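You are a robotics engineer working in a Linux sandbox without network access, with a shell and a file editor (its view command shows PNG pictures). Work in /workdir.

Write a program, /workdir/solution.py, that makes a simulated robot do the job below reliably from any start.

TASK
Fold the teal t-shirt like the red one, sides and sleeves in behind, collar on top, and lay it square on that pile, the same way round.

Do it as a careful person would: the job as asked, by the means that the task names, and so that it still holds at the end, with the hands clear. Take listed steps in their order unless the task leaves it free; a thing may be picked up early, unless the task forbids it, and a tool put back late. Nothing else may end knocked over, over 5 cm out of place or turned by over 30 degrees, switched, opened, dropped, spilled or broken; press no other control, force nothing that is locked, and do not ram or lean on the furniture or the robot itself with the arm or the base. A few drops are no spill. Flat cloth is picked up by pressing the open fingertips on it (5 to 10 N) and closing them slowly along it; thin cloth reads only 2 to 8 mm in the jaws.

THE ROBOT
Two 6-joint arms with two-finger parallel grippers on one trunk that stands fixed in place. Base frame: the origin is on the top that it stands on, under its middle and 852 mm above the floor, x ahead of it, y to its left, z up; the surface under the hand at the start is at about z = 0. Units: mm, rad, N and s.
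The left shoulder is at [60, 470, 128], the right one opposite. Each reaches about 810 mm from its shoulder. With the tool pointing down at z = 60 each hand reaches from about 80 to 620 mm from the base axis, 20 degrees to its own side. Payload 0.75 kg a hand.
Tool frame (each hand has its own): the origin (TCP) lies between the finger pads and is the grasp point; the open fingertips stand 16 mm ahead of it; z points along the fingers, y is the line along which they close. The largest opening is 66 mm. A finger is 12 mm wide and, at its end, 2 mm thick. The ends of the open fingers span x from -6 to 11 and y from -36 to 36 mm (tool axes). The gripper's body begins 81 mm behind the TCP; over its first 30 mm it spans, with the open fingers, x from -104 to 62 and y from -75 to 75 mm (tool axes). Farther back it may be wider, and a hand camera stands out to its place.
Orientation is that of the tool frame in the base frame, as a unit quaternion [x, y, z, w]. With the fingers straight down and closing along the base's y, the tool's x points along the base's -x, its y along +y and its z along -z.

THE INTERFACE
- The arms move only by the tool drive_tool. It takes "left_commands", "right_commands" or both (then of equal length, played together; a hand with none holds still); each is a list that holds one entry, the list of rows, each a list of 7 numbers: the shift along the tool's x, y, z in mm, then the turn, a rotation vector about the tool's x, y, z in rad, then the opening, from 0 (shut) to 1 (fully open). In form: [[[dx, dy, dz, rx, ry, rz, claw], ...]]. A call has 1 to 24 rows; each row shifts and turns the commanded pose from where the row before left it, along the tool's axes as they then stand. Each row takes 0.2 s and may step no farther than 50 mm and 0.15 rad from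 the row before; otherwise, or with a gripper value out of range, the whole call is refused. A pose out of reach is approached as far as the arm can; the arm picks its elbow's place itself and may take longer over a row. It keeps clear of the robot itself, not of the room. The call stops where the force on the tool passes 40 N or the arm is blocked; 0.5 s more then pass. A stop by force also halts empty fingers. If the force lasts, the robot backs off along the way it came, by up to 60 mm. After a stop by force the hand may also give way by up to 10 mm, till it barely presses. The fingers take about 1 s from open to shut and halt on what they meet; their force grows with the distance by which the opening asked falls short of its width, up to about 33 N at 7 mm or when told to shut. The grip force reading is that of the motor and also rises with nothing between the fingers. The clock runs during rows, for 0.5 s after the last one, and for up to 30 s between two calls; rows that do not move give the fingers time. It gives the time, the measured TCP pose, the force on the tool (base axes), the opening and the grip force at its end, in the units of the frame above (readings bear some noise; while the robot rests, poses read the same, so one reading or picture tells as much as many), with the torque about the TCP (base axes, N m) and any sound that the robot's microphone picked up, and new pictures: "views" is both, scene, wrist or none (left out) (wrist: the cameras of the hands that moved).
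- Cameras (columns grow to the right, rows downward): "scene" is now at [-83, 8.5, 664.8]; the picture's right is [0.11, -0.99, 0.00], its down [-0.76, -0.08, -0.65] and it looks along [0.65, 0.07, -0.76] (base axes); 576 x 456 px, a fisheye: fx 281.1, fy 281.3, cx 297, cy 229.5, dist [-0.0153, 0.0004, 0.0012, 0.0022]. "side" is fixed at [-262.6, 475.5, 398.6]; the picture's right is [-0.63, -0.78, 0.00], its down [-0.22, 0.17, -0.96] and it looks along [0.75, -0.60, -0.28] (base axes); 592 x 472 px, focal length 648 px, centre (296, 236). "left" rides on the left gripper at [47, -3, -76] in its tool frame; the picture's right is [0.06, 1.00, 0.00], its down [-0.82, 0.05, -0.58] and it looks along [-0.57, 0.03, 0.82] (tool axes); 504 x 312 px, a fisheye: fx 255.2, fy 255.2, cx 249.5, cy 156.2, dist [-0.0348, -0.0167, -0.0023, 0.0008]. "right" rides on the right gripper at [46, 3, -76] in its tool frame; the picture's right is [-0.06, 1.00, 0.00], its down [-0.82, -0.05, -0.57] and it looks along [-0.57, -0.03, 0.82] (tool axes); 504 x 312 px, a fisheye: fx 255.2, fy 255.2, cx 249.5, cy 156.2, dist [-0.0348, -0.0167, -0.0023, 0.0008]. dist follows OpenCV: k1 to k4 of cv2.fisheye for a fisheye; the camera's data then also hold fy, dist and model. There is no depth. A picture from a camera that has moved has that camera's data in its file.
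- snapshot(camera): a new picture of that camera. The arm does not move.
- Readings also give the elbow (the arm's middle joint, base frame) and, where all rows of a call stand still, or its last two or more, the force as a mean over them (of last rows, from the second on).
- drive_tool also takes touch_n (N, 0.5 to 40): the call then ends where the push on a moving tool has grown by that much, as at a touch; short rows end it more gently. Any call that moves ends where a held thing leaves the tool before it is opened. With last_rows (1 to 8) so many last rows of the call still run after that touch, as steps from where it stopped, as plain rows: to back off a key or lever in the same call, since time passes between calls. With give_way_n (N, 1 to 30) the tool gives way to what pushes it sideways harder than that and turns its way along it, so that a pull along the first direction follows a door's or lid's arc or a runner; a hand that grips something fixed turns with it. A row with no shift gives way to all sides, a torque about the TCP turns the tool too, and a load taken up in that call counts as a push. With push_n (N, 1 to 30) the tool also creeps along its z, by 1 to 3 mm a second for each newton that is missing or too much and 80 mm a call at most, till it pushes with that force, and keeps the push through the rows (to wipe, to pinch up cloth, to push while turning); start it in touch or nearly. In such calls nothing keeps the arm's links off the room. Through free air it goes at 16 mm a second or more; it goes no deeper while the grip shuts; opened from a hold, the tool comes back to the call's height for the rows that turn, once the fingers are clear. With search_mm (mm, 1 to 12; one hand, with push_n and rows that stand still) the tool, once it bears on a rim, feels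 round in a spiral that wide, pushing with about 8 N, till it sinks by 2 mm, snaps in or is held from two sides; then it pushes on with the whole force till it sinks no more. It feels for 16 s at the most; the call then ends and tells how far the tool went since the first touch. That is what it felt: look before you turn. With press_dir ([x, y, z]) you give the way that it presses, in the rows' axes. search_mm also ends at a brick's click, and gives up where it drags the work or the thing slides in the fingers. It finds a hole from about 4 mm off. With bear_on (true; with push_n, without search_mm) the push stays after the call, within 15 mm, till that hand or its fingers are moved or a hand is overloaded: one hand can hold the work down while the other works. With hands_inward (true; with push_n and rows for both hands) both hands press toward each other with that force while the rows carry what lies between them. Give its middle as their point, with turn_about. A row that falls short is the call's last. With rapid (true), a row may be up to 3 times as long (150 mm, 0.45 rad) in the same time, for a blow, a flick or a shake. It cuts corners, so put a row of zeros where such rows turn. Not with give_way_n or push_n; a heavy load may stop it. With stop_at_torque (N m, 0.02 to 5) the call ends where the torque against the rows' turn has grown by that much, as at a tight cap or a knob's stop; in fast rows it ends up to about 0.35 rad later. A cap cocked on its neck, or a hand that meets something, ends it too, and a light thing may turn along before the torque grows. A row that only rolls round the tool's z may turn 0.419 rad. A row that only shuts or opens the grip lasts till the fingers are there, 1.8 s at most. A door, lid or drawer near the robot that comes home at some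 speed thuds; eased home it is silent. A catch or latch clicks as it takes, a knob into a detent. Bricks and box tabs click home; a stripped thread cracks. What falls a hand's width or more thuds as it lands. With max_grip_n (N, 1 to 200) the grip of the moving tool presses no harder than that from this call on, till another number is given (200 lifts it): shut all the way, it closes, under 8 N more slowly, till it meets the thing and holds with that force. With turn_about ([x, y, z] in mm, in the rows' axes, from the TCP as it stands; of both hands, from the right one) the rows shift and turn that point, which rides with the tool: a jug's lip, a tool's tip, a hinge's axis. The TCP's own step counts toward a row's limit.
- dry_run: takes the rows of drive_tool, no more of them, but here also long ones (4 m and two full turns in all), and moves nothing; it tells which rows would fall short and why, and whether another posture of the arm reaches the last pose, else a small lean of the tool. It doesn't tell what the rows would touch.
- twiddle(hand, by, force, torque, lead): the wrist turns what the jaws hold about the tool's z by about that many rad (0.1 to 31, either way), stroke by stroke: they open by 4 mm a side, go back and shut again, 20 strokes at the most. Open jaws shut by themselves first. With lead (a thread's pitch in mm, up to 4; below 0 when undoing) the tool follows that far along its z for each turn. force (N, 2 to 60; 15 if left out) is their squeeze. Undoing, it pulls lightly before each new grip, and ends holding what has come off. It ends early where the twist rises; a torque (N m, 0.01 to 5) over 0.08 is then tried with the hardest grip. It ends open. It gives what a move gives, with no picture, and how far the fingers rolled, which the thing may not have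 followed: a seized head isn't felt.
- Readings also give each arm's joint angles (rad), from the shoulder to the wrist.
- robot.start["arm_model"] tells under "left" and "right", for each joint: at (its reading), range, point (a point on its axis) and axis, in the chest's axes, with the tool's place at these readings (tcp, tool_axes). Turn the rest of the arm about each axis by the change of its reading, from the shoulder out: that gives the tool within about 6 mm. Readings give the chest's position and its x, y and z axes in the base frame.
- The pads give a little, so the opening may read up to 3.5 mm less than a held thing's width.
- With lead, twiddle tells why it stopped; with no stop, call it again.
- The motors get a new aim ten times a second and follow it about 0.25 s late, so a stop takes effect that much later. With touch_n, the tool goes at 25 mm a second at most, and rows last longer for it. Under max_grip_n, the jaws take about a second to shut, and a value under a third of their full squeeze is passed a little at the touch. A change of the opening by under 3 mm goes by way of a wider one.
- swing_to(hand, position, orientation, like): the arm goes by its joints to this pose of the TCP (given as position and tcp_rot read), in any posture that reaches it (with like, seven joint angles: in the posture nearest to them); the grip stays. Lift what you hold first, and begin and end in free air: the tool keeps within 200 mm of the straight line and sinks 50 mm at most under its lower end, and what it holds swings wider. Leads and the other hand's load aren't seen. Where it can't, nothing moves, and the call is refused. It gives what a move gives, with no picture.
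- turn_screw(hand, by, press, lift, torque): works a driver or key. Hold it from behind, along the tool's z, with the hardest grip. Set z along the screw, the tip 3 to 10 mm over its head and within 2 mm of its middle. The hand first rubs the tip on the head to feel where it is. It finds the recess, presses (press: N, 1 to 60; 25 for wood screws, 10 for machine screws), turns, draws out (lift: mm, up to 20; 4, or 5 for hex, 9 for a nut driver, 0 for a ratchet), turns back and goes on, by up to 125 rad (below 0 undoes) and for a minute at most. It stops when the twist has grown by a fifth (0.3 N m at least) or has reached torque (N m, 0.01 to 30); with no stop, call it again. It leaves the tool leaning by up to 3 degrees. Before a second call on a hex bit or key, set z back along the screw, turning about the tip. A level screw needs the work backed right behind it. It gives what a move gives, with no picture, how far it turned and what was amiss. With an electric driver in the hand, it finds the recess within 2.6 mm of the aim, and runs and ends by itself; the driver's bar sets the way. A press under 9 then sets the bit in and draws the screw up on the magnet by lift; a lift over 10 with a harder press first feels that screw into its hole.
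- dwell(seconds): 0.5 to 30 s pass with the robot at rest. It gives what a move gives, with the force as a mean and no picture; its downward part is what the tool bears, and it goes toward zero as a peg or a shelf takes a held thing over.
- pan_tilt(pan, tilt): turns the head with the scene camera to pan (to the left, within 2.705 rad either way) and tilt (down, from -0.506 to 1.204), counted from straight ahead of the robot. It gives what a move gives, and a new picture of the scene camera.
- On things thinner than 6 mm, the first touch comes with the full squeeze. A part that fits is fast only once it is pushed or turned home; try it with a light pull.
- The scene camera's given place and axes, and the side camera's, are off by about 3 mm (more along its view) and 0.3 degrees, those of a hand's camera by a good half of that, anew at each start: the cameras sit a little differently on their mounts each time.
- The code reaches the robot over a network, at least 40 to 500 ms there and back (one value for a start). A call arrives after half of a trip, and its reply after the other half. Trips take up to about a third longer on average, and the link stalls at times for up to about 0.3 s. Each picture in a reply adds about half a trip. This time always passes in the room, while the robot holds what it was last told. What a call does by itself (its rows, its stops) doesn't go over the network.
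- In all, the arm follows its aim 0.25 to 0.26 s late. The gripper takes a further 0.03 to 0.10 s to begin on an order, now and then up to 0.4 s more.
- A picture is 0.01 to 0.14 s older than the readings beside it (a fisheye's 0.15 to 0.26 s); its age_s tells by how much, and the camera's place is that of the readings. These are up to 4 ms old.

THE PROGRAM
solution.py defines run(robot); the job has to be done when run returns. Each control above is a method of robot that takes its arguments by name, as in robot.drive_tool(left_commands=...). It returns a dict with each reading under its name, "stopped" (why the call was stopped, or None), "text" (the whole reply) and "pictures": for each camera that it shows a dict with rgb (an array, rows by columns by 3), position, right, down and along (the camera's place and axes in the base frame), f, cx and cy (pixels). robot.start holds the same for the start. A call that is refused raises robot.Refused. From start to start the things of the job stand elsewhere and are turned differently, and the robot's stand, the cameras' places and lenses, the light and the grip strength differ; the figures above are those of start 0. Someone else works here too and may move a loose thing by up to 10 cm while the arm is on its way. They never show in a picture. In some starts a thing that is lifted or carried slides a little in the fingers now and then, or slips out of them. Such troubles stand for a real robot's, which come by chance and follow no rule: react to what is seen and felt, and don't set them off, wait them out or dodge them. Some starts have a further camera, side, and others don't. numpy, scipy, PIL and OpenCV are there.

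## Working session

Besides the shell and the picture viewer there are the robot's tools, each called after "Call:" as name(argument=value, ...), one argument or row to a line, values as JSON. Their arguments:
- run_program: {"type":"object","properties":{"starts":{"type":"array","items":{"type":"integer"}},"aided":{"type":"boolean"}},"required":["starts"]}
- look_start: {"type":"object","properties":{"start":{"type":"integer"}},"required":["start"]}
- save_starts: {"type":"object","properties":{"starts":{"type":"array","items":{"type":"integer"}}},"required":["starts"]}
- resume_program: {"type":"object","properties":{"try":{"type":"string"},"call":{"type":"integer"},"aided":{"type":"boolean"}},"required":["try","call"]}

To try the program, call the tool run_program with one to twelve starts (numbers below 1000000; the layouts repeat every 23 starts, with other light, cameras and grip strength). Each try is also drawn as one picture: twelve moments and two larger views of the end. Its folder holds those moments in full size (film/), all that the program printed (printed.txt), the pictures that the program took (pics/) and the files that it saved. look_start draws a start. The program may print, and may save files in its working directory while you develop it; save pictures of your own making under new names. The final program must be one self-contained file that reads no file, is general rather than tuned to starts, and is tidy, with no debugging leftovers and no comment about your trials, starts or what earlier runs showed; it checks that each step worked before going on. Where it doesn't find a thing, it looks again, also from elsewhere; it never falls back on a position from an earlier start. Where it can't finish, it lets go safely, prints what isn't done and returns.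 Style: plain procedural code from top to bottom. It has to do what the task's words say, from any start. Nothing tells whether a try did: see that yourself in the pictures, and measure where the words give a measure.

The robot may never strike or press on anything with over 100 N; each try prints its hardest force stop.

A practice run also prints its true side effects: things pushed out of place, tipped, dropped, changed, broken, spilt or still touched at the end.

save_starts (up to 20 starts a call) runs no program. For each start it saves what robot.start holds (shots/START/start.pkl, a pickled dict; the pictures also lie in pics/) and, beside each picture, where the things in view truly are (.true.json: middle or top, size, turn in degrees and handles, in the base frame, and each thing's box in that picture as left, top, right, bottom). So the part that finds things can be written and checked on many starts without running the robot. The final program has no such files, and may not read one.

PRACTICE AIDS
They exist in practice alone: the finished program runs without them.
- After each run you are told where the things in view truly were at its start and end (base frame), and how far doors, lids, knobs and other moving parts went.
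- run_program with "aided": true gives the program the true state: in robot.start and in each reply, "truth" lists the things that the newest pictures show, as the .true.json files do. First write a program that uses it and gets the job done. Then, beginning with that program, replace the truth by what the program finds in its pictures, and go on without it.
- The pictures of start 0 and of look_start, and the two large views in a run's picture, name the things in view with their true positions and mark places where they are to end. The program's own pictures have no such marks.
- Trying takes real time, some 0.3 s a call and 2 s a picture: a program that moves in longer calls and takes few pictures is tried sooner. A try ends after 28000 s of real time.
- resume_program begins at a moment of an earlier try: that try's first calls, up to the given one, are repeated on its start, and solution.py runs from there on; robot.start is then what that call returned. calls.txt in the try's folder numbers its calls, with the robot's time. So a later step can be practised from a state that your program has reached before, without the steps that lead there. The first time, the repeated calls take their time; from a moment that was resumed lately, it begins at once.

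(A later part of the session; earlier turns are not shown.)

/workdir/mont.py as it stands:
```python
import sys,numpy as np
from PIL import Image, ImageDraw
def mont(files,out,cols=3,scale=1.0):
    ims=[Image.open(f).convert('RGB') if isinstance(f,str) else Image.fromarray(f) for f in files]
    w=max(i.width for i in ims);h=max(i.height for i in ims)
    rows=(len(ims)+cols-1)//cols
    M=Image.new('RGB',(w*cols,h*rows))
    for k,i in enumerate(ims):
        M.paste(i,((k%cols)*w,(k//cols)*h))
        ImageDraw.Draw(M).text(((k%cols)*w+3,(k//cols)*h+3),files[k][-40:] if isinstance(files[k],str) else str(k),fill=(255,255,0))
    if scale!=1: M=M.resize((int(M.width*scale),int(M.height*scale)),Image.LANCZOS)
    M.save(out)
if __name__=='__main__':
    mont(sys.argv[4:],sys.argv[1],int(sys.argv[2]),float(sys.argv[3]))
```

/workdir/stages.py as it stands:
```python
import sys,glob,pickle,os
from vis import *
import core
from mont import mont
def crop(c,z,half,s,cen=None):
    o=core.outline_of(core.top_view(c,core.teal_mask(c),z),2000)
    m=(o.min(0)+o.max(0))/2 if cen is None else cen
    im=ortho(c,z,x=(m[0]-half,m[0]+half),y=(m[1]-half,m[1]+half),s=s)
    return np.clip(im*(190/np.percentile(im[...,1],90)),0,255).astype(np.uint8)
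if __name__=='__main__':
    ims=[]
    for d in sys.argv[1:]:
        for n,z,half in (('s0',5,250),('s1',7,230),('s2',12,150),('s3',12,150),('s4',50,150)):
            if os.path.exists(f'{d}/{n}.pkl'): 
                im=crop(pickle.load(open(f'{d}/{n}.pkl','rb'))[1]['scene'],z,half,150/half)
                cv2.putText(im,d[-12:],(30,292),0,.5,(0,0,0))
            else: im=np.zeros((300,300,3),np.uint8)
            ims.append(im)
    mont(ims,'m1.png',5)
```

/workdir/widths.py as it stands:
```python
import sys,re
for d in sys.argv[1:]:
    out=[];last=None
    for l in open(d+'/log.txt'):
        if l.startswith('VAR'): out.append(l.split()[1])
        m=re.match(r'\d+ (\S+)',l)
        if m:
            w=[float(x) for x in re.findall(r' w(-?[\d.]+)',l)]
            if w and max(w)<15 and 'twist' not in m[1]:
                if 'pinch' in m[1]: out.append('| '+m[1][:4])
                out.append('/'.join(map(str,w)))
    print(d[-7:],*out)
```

Call:
run_program(
  starts=[1,3,4,5,8,10,11,14,17,19,20,21],
  aided=true,
)

```text
start 1: the program crashed; ended at 179 s after 67 calls; force stops 1, the hardest at 41 N; side effects: child tee is still touched; picture: runs/009_start1/film.png
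truly, at the start (base frame, mm): teal t-shirt middle [338.0, 113.0, 2.0], its own corners (two of the hem, then the upper outer ends) [[99.0, 26.0, 2.0], [185.0, 315.0, 3.0], [501.0, 305.0, 3.0], [370.0, -137.0, 3.0]], the middle of its top edge [511.0, 62.0, 2.0], 100% lying open; folded red t-shirt middle [156.0, -251.0, 30.0], turned -86.0 degrees; folded blue t-shirt middle [163.0, -256.0, 10.0], turned -88.0 degrees
truly, at the end (base frame, mm): teal t-shirt middle [143.0, -247.0, 47.0], its own corners (two of the hem, then the upper outer ends) [[218.0, -120.0, 8.0], [235.0, -305.0, 52.0], [154.0, -230.0, 46.0], [156.0, -268.0, 50.0]], the middle of its top edge [243.0, -235.0, 43.0], 33% lying open; folded red t-shirt middle [151.0, -261.0, 30.0], turned -82.0 degrees; folded blue t-shirt middle [162.0, -257.0, 10.0], turned -88.0 degrees; paperback middle [-190.0, -456.0, 57.0], turned 180.0 degrees; book middle [-218.0, -480.0, 86.0], turned 180.0 degrees; book middle [-252.0, -480.0, 86.0], turned 180.0 degrees; book middle [-285.0, -480.0, 86.0], turned 180.0 degrees
10
Traceback (most recent call last):
  File "solution.py", line 634, in run
    carry(robot,pk,pile)
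    ~~~~~^^^^^^^^^^^^^^^
  File "solution.py", line 599, in carry
    move(robot,{h:[changed(h,g1*3,54),changed(h,g1*12,54,28),changed(h,g1*28,66,28),changed(h,g1*15,120,28)]},step=15,grip=6)
    ~~~~^^^^^^^^^^^^^^^^^^^^^^^^^^^^^^^^^^^^^^^^^^^^^^^^^^^^^^^^^^^^^^^^^^^^^^^^^^^^^^^^^^^^^^^^^^^^^^^^^^^^^^^^^^^^^^^^^^^^^
  File "solution.py", line 185, in move
    return move(robot, {hand: track[done:] for hand, track in tracks.items()}, min(step, 20), turn, grip,
  File "solution.py", line 185, in move
    return move(robot, {hand: track[done:] for hand, track in tracks.items()}, min(step, 20), turn, grip,
  File "solution.py", line 184, in move
    raise Trouble(f"an arm is held up ({reply['stopped']})")
<run_path>.Trouble: an arm is held up (None)

start 3: the program ran to its end; ended at 182 s after 67 calls; force stops 0; side effects: none; picture: runs/009_start3/film.png
truly, at the start (base frame, mm): teal t-shirt middle [319.0, 105.0, 2.0], its own corners (two of the hem, then the upper outer ends) [[100.0, -25.0, 2.0], [130.0, 275.0, 3.0], [442.0, 324.0, 3.0], [397.0, -135.0, 3.0]], the middle of its top edge [498.0, 87.0, 2.0], 100% lying open; folded red t-shirt middle [286.0, -288.0, 30.0], turned -113.0 degrees; folded blue t-shirt middle [285.0, -297.0, 10.0], turned -116.0 degrees
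truly, at the end (base frame, mm): teal t-shirt middle [291.0, -302.0, 51.0], its own corners (two of the hem, then the upper outer ends) [[388.0, -318.0, 46.0], [329.0, -370.0, 49.0], [312.0, -320.0, 46.0], [299.0, -315.0, 47.0]], the middle of its top edge [369.0, -356.0, 46.0], 32% lying open; folded red t-shirt middle [286.0, -288.0, 30.0], turned -114.0 degrees; folded blue t-shirt middle [285.0, -297.0, 10.0], turned -116.0 degrees
8

start 4: the program ran to its end; ended at 171 s after 58 calls; force stops 0; side effects: none; picture: runs/009_start4/film.png
truly, at the start (base frame, mm): teal t-shirt middle [270.0, 17.0, 2.0], its own corners (two of the hem, then the upper outer ends) [[61.0, -128.0, 2.0], [69.0, 173.0, 3.0], [377.0, 244.0, 3.0], [365.0, -216.0, 3.0]], the middle of its top edge [450.0, 12.0, 2.0], 100% lying open; folded red t-shirt middle [352.0, -395.0, 30.0], turned -54.0 degrees; folded blue t-shirt middle [359.0, -402.0, 10.0], turned -56.0 degrees
truly, at the end (base frame, mm): teal t-shirt middle [344.0, -388.0, 49.0], its own corners (two of the hem, then the upper outer ends) [[374.0, -305.0, 46.0], [430.0, -383.0, 49.0], [359.0, -346.0, 46.0], [388.0, -402.0, 51.0]], the middle of its top edge [419.0, -324.0, 32.0], 30% lying open; folded red t-shirt middle [352.0, -413.0, 30.0], turned -52.0 degrees; folded blue t-shirt middle [359.0, -403.0, 10.0], turned -56.0 degrees
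0

start 5: the program ran to its end; ended at 183 s after 68 calls; force stops 0; side effects: none; picture: runs/009_start5/film.png
truly, at the start (base frame, mm): teal t-shirt middle [330.0, 115.0, 2.0], its own corners (two of the hem, then the upper outer ends) [[104.0, -2.0, 2.0], [151.0, 296.0, 3.0], [465.0, 327.0, 3.0], [394.0, -128.0, 3.0]], the middle of its top edge [508.0, 87.0, 2.0], 100% lying open; folded red t-shirt middle [275.0, -298.0, 30.0], turned -56.0 degrees; folded blue t-shirt middle [282.0, -303.0, 10.0], turned -59.0 degrees
truly, at the end (base frame, mm): teal t-shirt middle [256.0, -291.0, 47.0], its own corners (two of the hem, then the upper outer ends) [[250.0, -181.0, 21.0], [376.0, -332.0, 53.0], [278.0, -252.0, 46.0], [285.0, -288.0, 50.0]], the middle of its top edge [337.0, -221.0, 42.0], 34% lying open; folded red t-shirt middle [275.0, -298.0, 30.0], turned -56.0 degrees; folded blue t-shirt middle [282.0, -303.0, 10.0], turned -59.0 degrees
2

start 8: the program ran to its end; ended at 159 s after 53 calls; force stops 0; side effects: none; picture: runs/009_start8/film.png
truly, at the start (base frame, mm): teal t-shirt middle [398.0, 98.0, 2.0], its own corners (two of the hem, then the upper outer ends) [[197.0, -58.0, 2.0], [189.0, 243.0, 3.0], [493.0, 331.0, 3.0], [505.0, -129.0, 3.0]], the middle of its top edge [578.0, 103.0, 2.0], 100% lying open; folded red t-shirt middle [158.0, -220.0, 30.0], turned -83.0 degrees; folded blue t-shirt middle [165.0, -222.0, 10.0], turned -85.0 degrees
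truly, at the end (base frame, mm): teal t-shirt middle [151.0, -217.0, 51.0], its own corners (two of the hem, then the upper outer ends) [[228.0, -159.0, 54.0], [236.0, -243.0, 50.0], [187.0, -186.0, 47.0], [181.0, -250.0, 53.0]], the middle of its top edge [245.0, -199.0, 48.0], 30% lying open; folded red t-shirt middle [158.0, -220.0, 30.0], turned -83.0 degrees; folded blue t-shirt middle [165.0, -222.0, 10.0], turned -85.0 degrees
6

start 10: the program ran to its end; ended at 199 s after 59 calls; force stops 0; side effects: none; picture: runs/009_start10/film.png
truly, at the start (base frame, mm): teal t-shirt middle [316.0, 115.0, 2.0], its own corners (two of the hem, then the upper outer ends) [[75.0, 36.0, 2.0], [169.0, 322.0, 3.0], [485.0, 301.0, 3.0], [340.0, -136.0, 3.0]], the middle of its top edge [487.0, 58.0, 2.0], 100% lying open; folded red t-shirt middle [151.0, -238.0, 30.0], turned -111.0 degrees; folded blue t-shirt middle [150.0, -247.0, 10.0], turned -114.0 degrees
truly, at the end (base frame, mm): teal t-shirt middle [159.0, -254.0, 50.0], its own corners (two of the hem, then the upper outer ends) [[181.0, -157.0, 42.0], [251.0, -197.0, 35.0], [161.0, -239.0, 46.0], [160.0, -285.0, 45.0]], the middle of its top edge [185.0, -167.0, 47.0], 30% lying open; folded red t-shirt middle [136.0, -245.0, 30.0], turned -115.0 degrees; folded blue t-shirt middle [148.0, -248.0, 10.0], turned -114.0 degrees
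9

start 11: the program ran to its end; ended at 193 s after 67 calls; force stops 0; side effects: none; picture: runs/009_start11/film.png
truly, at the start (base frame, mm): teal t-shirt middle [347.0, 91.0, 2.0], its own corners (two of the hem, then the upper outer ends) [[180.0, -101.0, 2.0], [114.0, 193.0, 3.0], [395.0, 338.0, 3.0], [496.0, -111.0, 3.0]], the middle of its top edge [522.0, 131.0, 2.0], 100% lying open; folded red t-shirt middle [186.0, -215.0, 30.0], turned -91.0 degrees; folded blue t-shirt middle [192.0, -222.0, 10.0], turned -93.0 degrees
truly, at the end (base frame, mm): teal t-shirt middle [163.0, -204.0, 47.0], its own corners (two of the hem, then the upper outer ends) [[253.0, -145.0, 48.0], [257.0, -244.0, 49.0], [178.0, -202.0, 46.0], [149.0, -206.0, 45.0]], the middle of its top edge [260.0, -189.0, 48.0], 31% lying open; folded red t-shirt middle [179.0, -229.0, 30.0], turned -85.0 degrees; folded blue t-shirt middle [192.0, -223.0, 10.0], turned -93.0 degrees
5

start 14: the program crashed; ended at 28 s after 8 calls; force stops 0; side effects: none; picture: runs/009_start14/film.png
truly, at the start (base frame, mm): teal t-shirt middle [309.0, 66.0, 2.0], its own corners (two of the hem, then the upper outer ends) [[118.0, -102.0, 2.0], [91.0, 198.0, 3.0], [389.0, 305.0, 3.0], [430.0, -154.0, 3.0]], the middle of its top edge [488.0, 82.0, 2.0], 100% lying open; folded red t-shirt middle [135.0, -236.0, 30.0], turned -93.0 degrees; folded blue t-shirt middle [140.0, -243.0, 10.0], turned -96.0 degrees
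truly, at the end (base frame, mm): teal t-shirt middle [309.0, 66.0, 2.0], its own corners (two of the hem, then the upper outer ends) [[118.0, -102.0, 2.0], [91.0, 198.0, 3.0], [389.0, 305.0, 3.0], [430.0, -154.0, 3.0]], the middle of its top edge [488.0, 82.0, 2.0], 100% lying open; folded red t-shirt middle [135.0, -236.0, 30.0], turned -93.0 degrees; folded blue t-shirt middle [140.0, -243.0, 10.0], turned -96.0 degrees
7
Traceback (most recent call last):
  File "solution.py", line 609, in run
    o=look(robot);sh=flat_shirt(o);dev_print(sh);sh['outline']=o
  File "solution.py", line 353, in look
    reply = move(robot, {hand: [in_reach(hand, changed(hand, height=max(110, arms[hand]["pose"][2]))), park_pose(hand)] for hand in HANDS},
  File "solution.py", line 171, in move
    reply = robot.drive_tool(views=views if first + 24 >= length else "none",
Refused: row 1 steps farther than a row can; nothing moved

start 17: the program ran to its end; ended at 171 s after 53 calls; force stops 0; side effects: none; picture: runs/009_start17/film.png
truly, at the start (base frame, mm): teal t-shirt middle [321.0, 111.0, 2.0], its own corners (two of the hem, then the upper outer ends) [[91.0, 2.0, 2.0], [148.0, 298.0, 3.0], [464.0, 318.0, 3.0], [376.0, -134.0, 3.0]], the middle of its top edge [498.0, 77.0, 2.0], 100% lying open; folded red t-shirt middle [359.0, -322.0, 30.0], turned -71.0 degrees; folded blue t-shirt middle [367.0, -322.0, 10.0], turned -73.0 degrees
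truly, at the end (base frame, mm): teal t-shirt middle [387.0, -319.0, 52.0], its own corners (two of the hem, then the upper outer ends) [[326.0, -262.0, 49.0], [407.0, -226.0, 47.0], [343.0, -288.0, 47.0], [400.0, -280.0, 50.0]], the middle of its top edge [336.0, -233.0, 38.0], 29% lying open; folded red t-shirt middle [358.0, -324.0, 30.0], turned -72.0 degrees; folded blue t-shirt middle [366.0, -323.0, 10.0], turned -74.0 degrees
3

start 19: the program ran to its end; ended at 183 s after 69 calls; force stops 0; side effects: none; picture: runs/009_start19/film.png
truly, at the start (base frame, mm): teal t-shirt middle [346.0, 108.0, 2.0], its own corners (two of the hem, then the upper outer ends) [[125.0, -19.0, 2.0], [159.0, 281.0, 3.0], [472.0, 326.0, 3.0], [421.0, -132.0, 3.0]], the middle of its top edge [525.0, 89.0, 2.0], 100% lying open; folded red t-shirt middle [204.0, -285.0, 30.0], turned -112.0 degrees; folded blue t-shirt middle [203.0, -294.0, 10.0], turned -115.0 degrees
truly, at the end (base frame, mm): teal t-shirt middle [206.0, -314.0, 51.0], its own corners (two of the hem, then the upper outer ends) [[198.0, -185.0, 57.0], [334.0, -269.0, 30.0], [193.0, -267.0, 55.0], [214.0, -299.0, 51.0]], the middle of its top edge [262.0, -306.0, 63.0], 33% lying open; folded red t-shirt middle [204.0, -285.0, 30.0], turned -112.0 degrees; folded blue t-shirt middle [203.0, -294.0, 10.0], turned -115.0 degrees
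4

start 20: the program crashed; ended at 204 s after 68 calls; force stops 2, the hardest at 44 N; side effects: tee pile is still touched; child tee is still touched; picture: runs/009_start20/film.png
truly, at the start (base frame, mm): teal t-shirt middle [282.0, 57.0, 2.0], its own corners (two of the hem, then the upper outer ends) [[95.0, -117.0, 2.0], [61.0, 183.0, 3.0], [356.0, 297.0, 3.0], [409.0, -161.0, 3.0]], the middle of its top edge [461.0, 77.0, 2.0], 100% lying open; folded red t-shirt middle [272.0, -400.0, 30.0], turned -101.0 degrees; folded blue t-shirt middle [275.0, -408.0, 10.0], turned -103.0 degrees
truly, at the end (base frame, mm): teal t-shirt middle [267.0, -400.0, 49.0], its own corners (two of the hem, then the upper outer ends) [[363.0, -372.0, 49.0], [328.0, -459.0, 51.0], [261.0, -412.0, 45.0], [277.0, -412.0, 46.0]], the middle of its top edge [356.0, -430.0, 48.0], 33% lying open; folded red t-shirt middle [266.0, -407.0, 30.0], turned -100.0 degrees; folded blue t-shirt middle [274.0, -409.0, 10.0], turned -103.0 degrees; paperback middle [-240.0, -506.0, 57.0], turned 180.0 degrees
11
Traceback (most recent call last):
  File "solution.py", line 634, in run
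    carry(robot,pk,pile)
    ~~~~~^^^^^^^^^^^^^^^
  File "solution.py", line 599, in carry
    move(robot,{h:[changed(h,g1*3,54),changed(h,g1*12,54,28),changed(h,g1*28,66,28),changed(h,g1*15,120,28)]},step=15,grip=6)
    ~~~~^^^^^^^^^^^^^^^^^^^^^^^^^^^^^^^^^^^^^^^^^^^^^^^^^^^^^^^^^^^^^^^^^^^^^^^^^^^^^^^^^^^^^^^^^^^^^^^^^^^^^^^^^^^^^^^^^^^^^
  File "solution.py", line 185, in move
    return move(robot, {hand: track[done:] for hand, track in tracks.items()}, min(step, 20), turn, grip,
  File "solution.py", line 185, in move
    return move(robot, {hand: track[done:] for hand, track in tracks.items()}, min(step, 20), turn, grip,
  File "solution.py", line 184, in move
    raise Trouble(f"an arm is held up ({reply['stopped']})")
<run_path>.Trouble: an arm is held up (None)

start 21: the program ran to its end; ended at 198 s after 67 calls; force stops 0; side effects: none; picture: runs/009_start21/film.png
truly, at the start (base frame, mm): teal t-shirt middle [281.0, 56.0, 2.0], its own corners (two of the hem, then the upper outer ends) [[76.0, -94.0, 2.0], [76.0, 207.0, 3.0], [382.0, 286.0, 3.0], [382.0, -174.0, 3.0]], the middle of its top edge [461.0, 56.0, 2.0], 100% lying open; folded red t-shirt middle [118.0, -238.0, 30.0], turned -99.0 degrees; folded blue t-shirt middle [122.0, -245.0, 10.0], turned -102.0 degrees
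truly, at the end (base frame, mm): teal t-shirt middle [105.0, -217.0, 44.0], its own corners (two of the hem, then the upper outer ends) [[215.0, -151.0, 18.0], [197.0, -294.0, 55.0], [126.0, -202.0, 46.0], [103.0, -233.0, 57.0]], the middle of its top edge [200.0, -204.0, 49.0], 31% lying open; folded red t-shirt middle [107.0, -255.0, 30.0], turned -94.0 degrees; folded blue t-shirt middle [120.0, -248.0, 10.0], turned -101.0 degrees
1
```

```bash
cd /workdir; python3 stages.py runs/009_start{4,17,8,10,21,19} && cp m1.png m2.png && python3 stages.py runs/009_start{1,5,11,3,20}; python3 widths.py runs/009_start{4,17,8,10,21,19,1,5,11,3,20}; for s in 1 20; do tail -n 4 runs/009_start$s/log.txt | cut -c1-260; done; tail -n 3 runs/009_start14/log.txt; grep TRUTH runs/009_start8/log.txt | tail -1
```

```text
_start4 0 | side 3.1/3.4 2.9/3.2 | side 3.0/2.9 2.9/2.9 | coll 4.1/3.4 3.9/3.3 3.7/3.3 | carr 6.7 6.4 6.4
start17 3 | side 2.7/3.4 2.7/3.4 | side 3.0/3.4 2.7/2.3 | coll 3.8/7.2 3.4/3.4 3.4/3.4 | carr 4.2 3.8 3.4
_start8 6 | side 3.1/3.3 3.0/3.4 | side 3.4/3.4 3.0/3.4 | coll 7.3/3.4 3.9/3.0 3.8/3.0 | carr 5.1 4.6 4.6
start10 9 | side 2.5/2.8 2.5/2.5 | side 2.8/2.8 2.8/2.8 | coll 5.6/5.0 2.8/1.9 2.5/1.9 | carr 7.8 7.4 7.4
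start21 1 | side 3.1 2.1 | side 3.6 3.4 | side 2.1 2.1 | side 5.7 3.4 | coll 3.4/6.2 3.1/1.3 3.1/1.3 | carr 6.5 6.2 6.2
start19 4 | side 2.8 2.8 | side 3.5 3.5 | side 2.8 2.8 | side 4.8 4.2 | coll 3.0/4.0 3.0/0.0 2.8/0.0 2.8/0.0 2.8/0.0 | carr 7.2 6.2 6.2
_start1 10 | side 2.9 2.9 | side 4.3 4.2 | side 2.9 2.9 | side 3.8 3.5 | coll 4.2/3.5 4.0/3.4 3.8/3.2 | pinc 6.6 5.1 5.1
_start5 2 | side 2.3 2.3 | side 3.0 3.0 | side 3.0 0.0 0.0 | side 2.6 2.6 | coll 6.3/5.9 4.3/5.0 4.3/5.0 | carr 6.9 6.9 6.9
start11 5 | side 3.0 2.7 | side 2.7 2.7 | side 2.7 2.7 | side 2.7 2.7 | coll 4.2/1.8 3.9/1.5 3.6/1.5 | carr 6.6 6.3 6.3
_start3 8 | side 3.6 3.5 | side 2.7 2.5 | side 3.4 2.1 | side 2.1 2.1 | coll 3.6/4.5 3.4/4.1 3.4/3.9 | carr 6.2 4.9 4.5
start20 11 | side 3.0 2.7 | side 2.7 2.4 | pinc 2.4 2.4 | side 1.6 1.4 | coll 4.1/6.5 3.8/2.7 3.5/2.4 | pinc 7.3 7.0 7.0
175 run/carry | r [ 101 -329   62] e[2 1 2] F[3 6 0] w5.1 
177 run/carry | r [  92 -341  120] e[ -1  -1 -62] F[-2  0  3] w28.2 stopped in row 9 (right hand): the arm was blocked (arm near the robot's body); the commanded pose is now the measured oneright hand out of reach, approached as far as the arm can: row 8 (row 
178 carry/move | r [  92 -341  120] e[ -3  -8 -58] F[ 1 -7 -4] w28.3 right hand out of reach, approached as far as the arm can: row 2 (row 2: the arm would meet the robot's body; short by 5.0 mm and 0.017 rad)
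179 move/move | r [  92 -341  120] e[ -5  -7 -56] F[ 1 -8 -2] w28.2 right hand out of reach, approached as far as the arm can: row 2 (row 2: the arm would meet the robot's body; short by 5.0 mm and 0.017 rad)
198 run/carry | r [ 184 -471   62] e[ 2  0 -1] F[10  1 -1] w7.0 
200 run/carry | r [ 172 -480  120] e[  8   6 -65] F[6 2 0] w26.7 right hand out of reach, approached as far as the arm can: row 7 (row 7: the arm would meet the robot's body; short by 10.0 mm and 0.035 rad)
202 carry/move | r [ 172 -480  120] e[  7   6 -65] F[ 4  3 -1] w26.2 right hand out of reach, approached as far as the arm can: row 6 (row 6: the arm would meet the robot's body; short by 10.0 mm and 0.035 rad)
204 move/move | r [ 172 -480  120] e[  6   6 -66] F[4 6 0] w25.4 right hand out of reach, approached as far as the arm can: row 6 (row 6: the arm would meet the robot's body; short by 10.0 mm and 0.035 rad)
26 run/calibrate | l [230 -40 150] e[1 0 2] F[1 1 3] w63.6 | r [ 305 -315  240] e[-1  1 -2] F[ 6  5 -2] w63.7 
left [-1.  -0.2 -0.9  1.5  2.9  2.5] [ 7.2 -0.2 -5.8] 0.2889561370479825
right [-0.5  0.8 -0.4  1.2 -0.2 -4.6] [ 3.9 -0.7  3.3] 0.25195279087077893
TRUTH {'name': 'teal t-shirt', 'centre': [151.0, -217.0, 51.0], 'corners': [[225.0, -109.0, 46.0], [52.0, -140.0, 59.0], [81.0, -316.0, 52.0], [253.0, -298.0, 62.0]], 'top_z': 73.0, 'own_corners': [[228.0, -159.0, 54.0], [236.0, -243.0, 50.0], [187.0, -186.0, 47.0], [181.0, -250.0, 53.0]], 'lies_open': 0.3, 'neck': [245.0, -199.0, 48.0]}
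```

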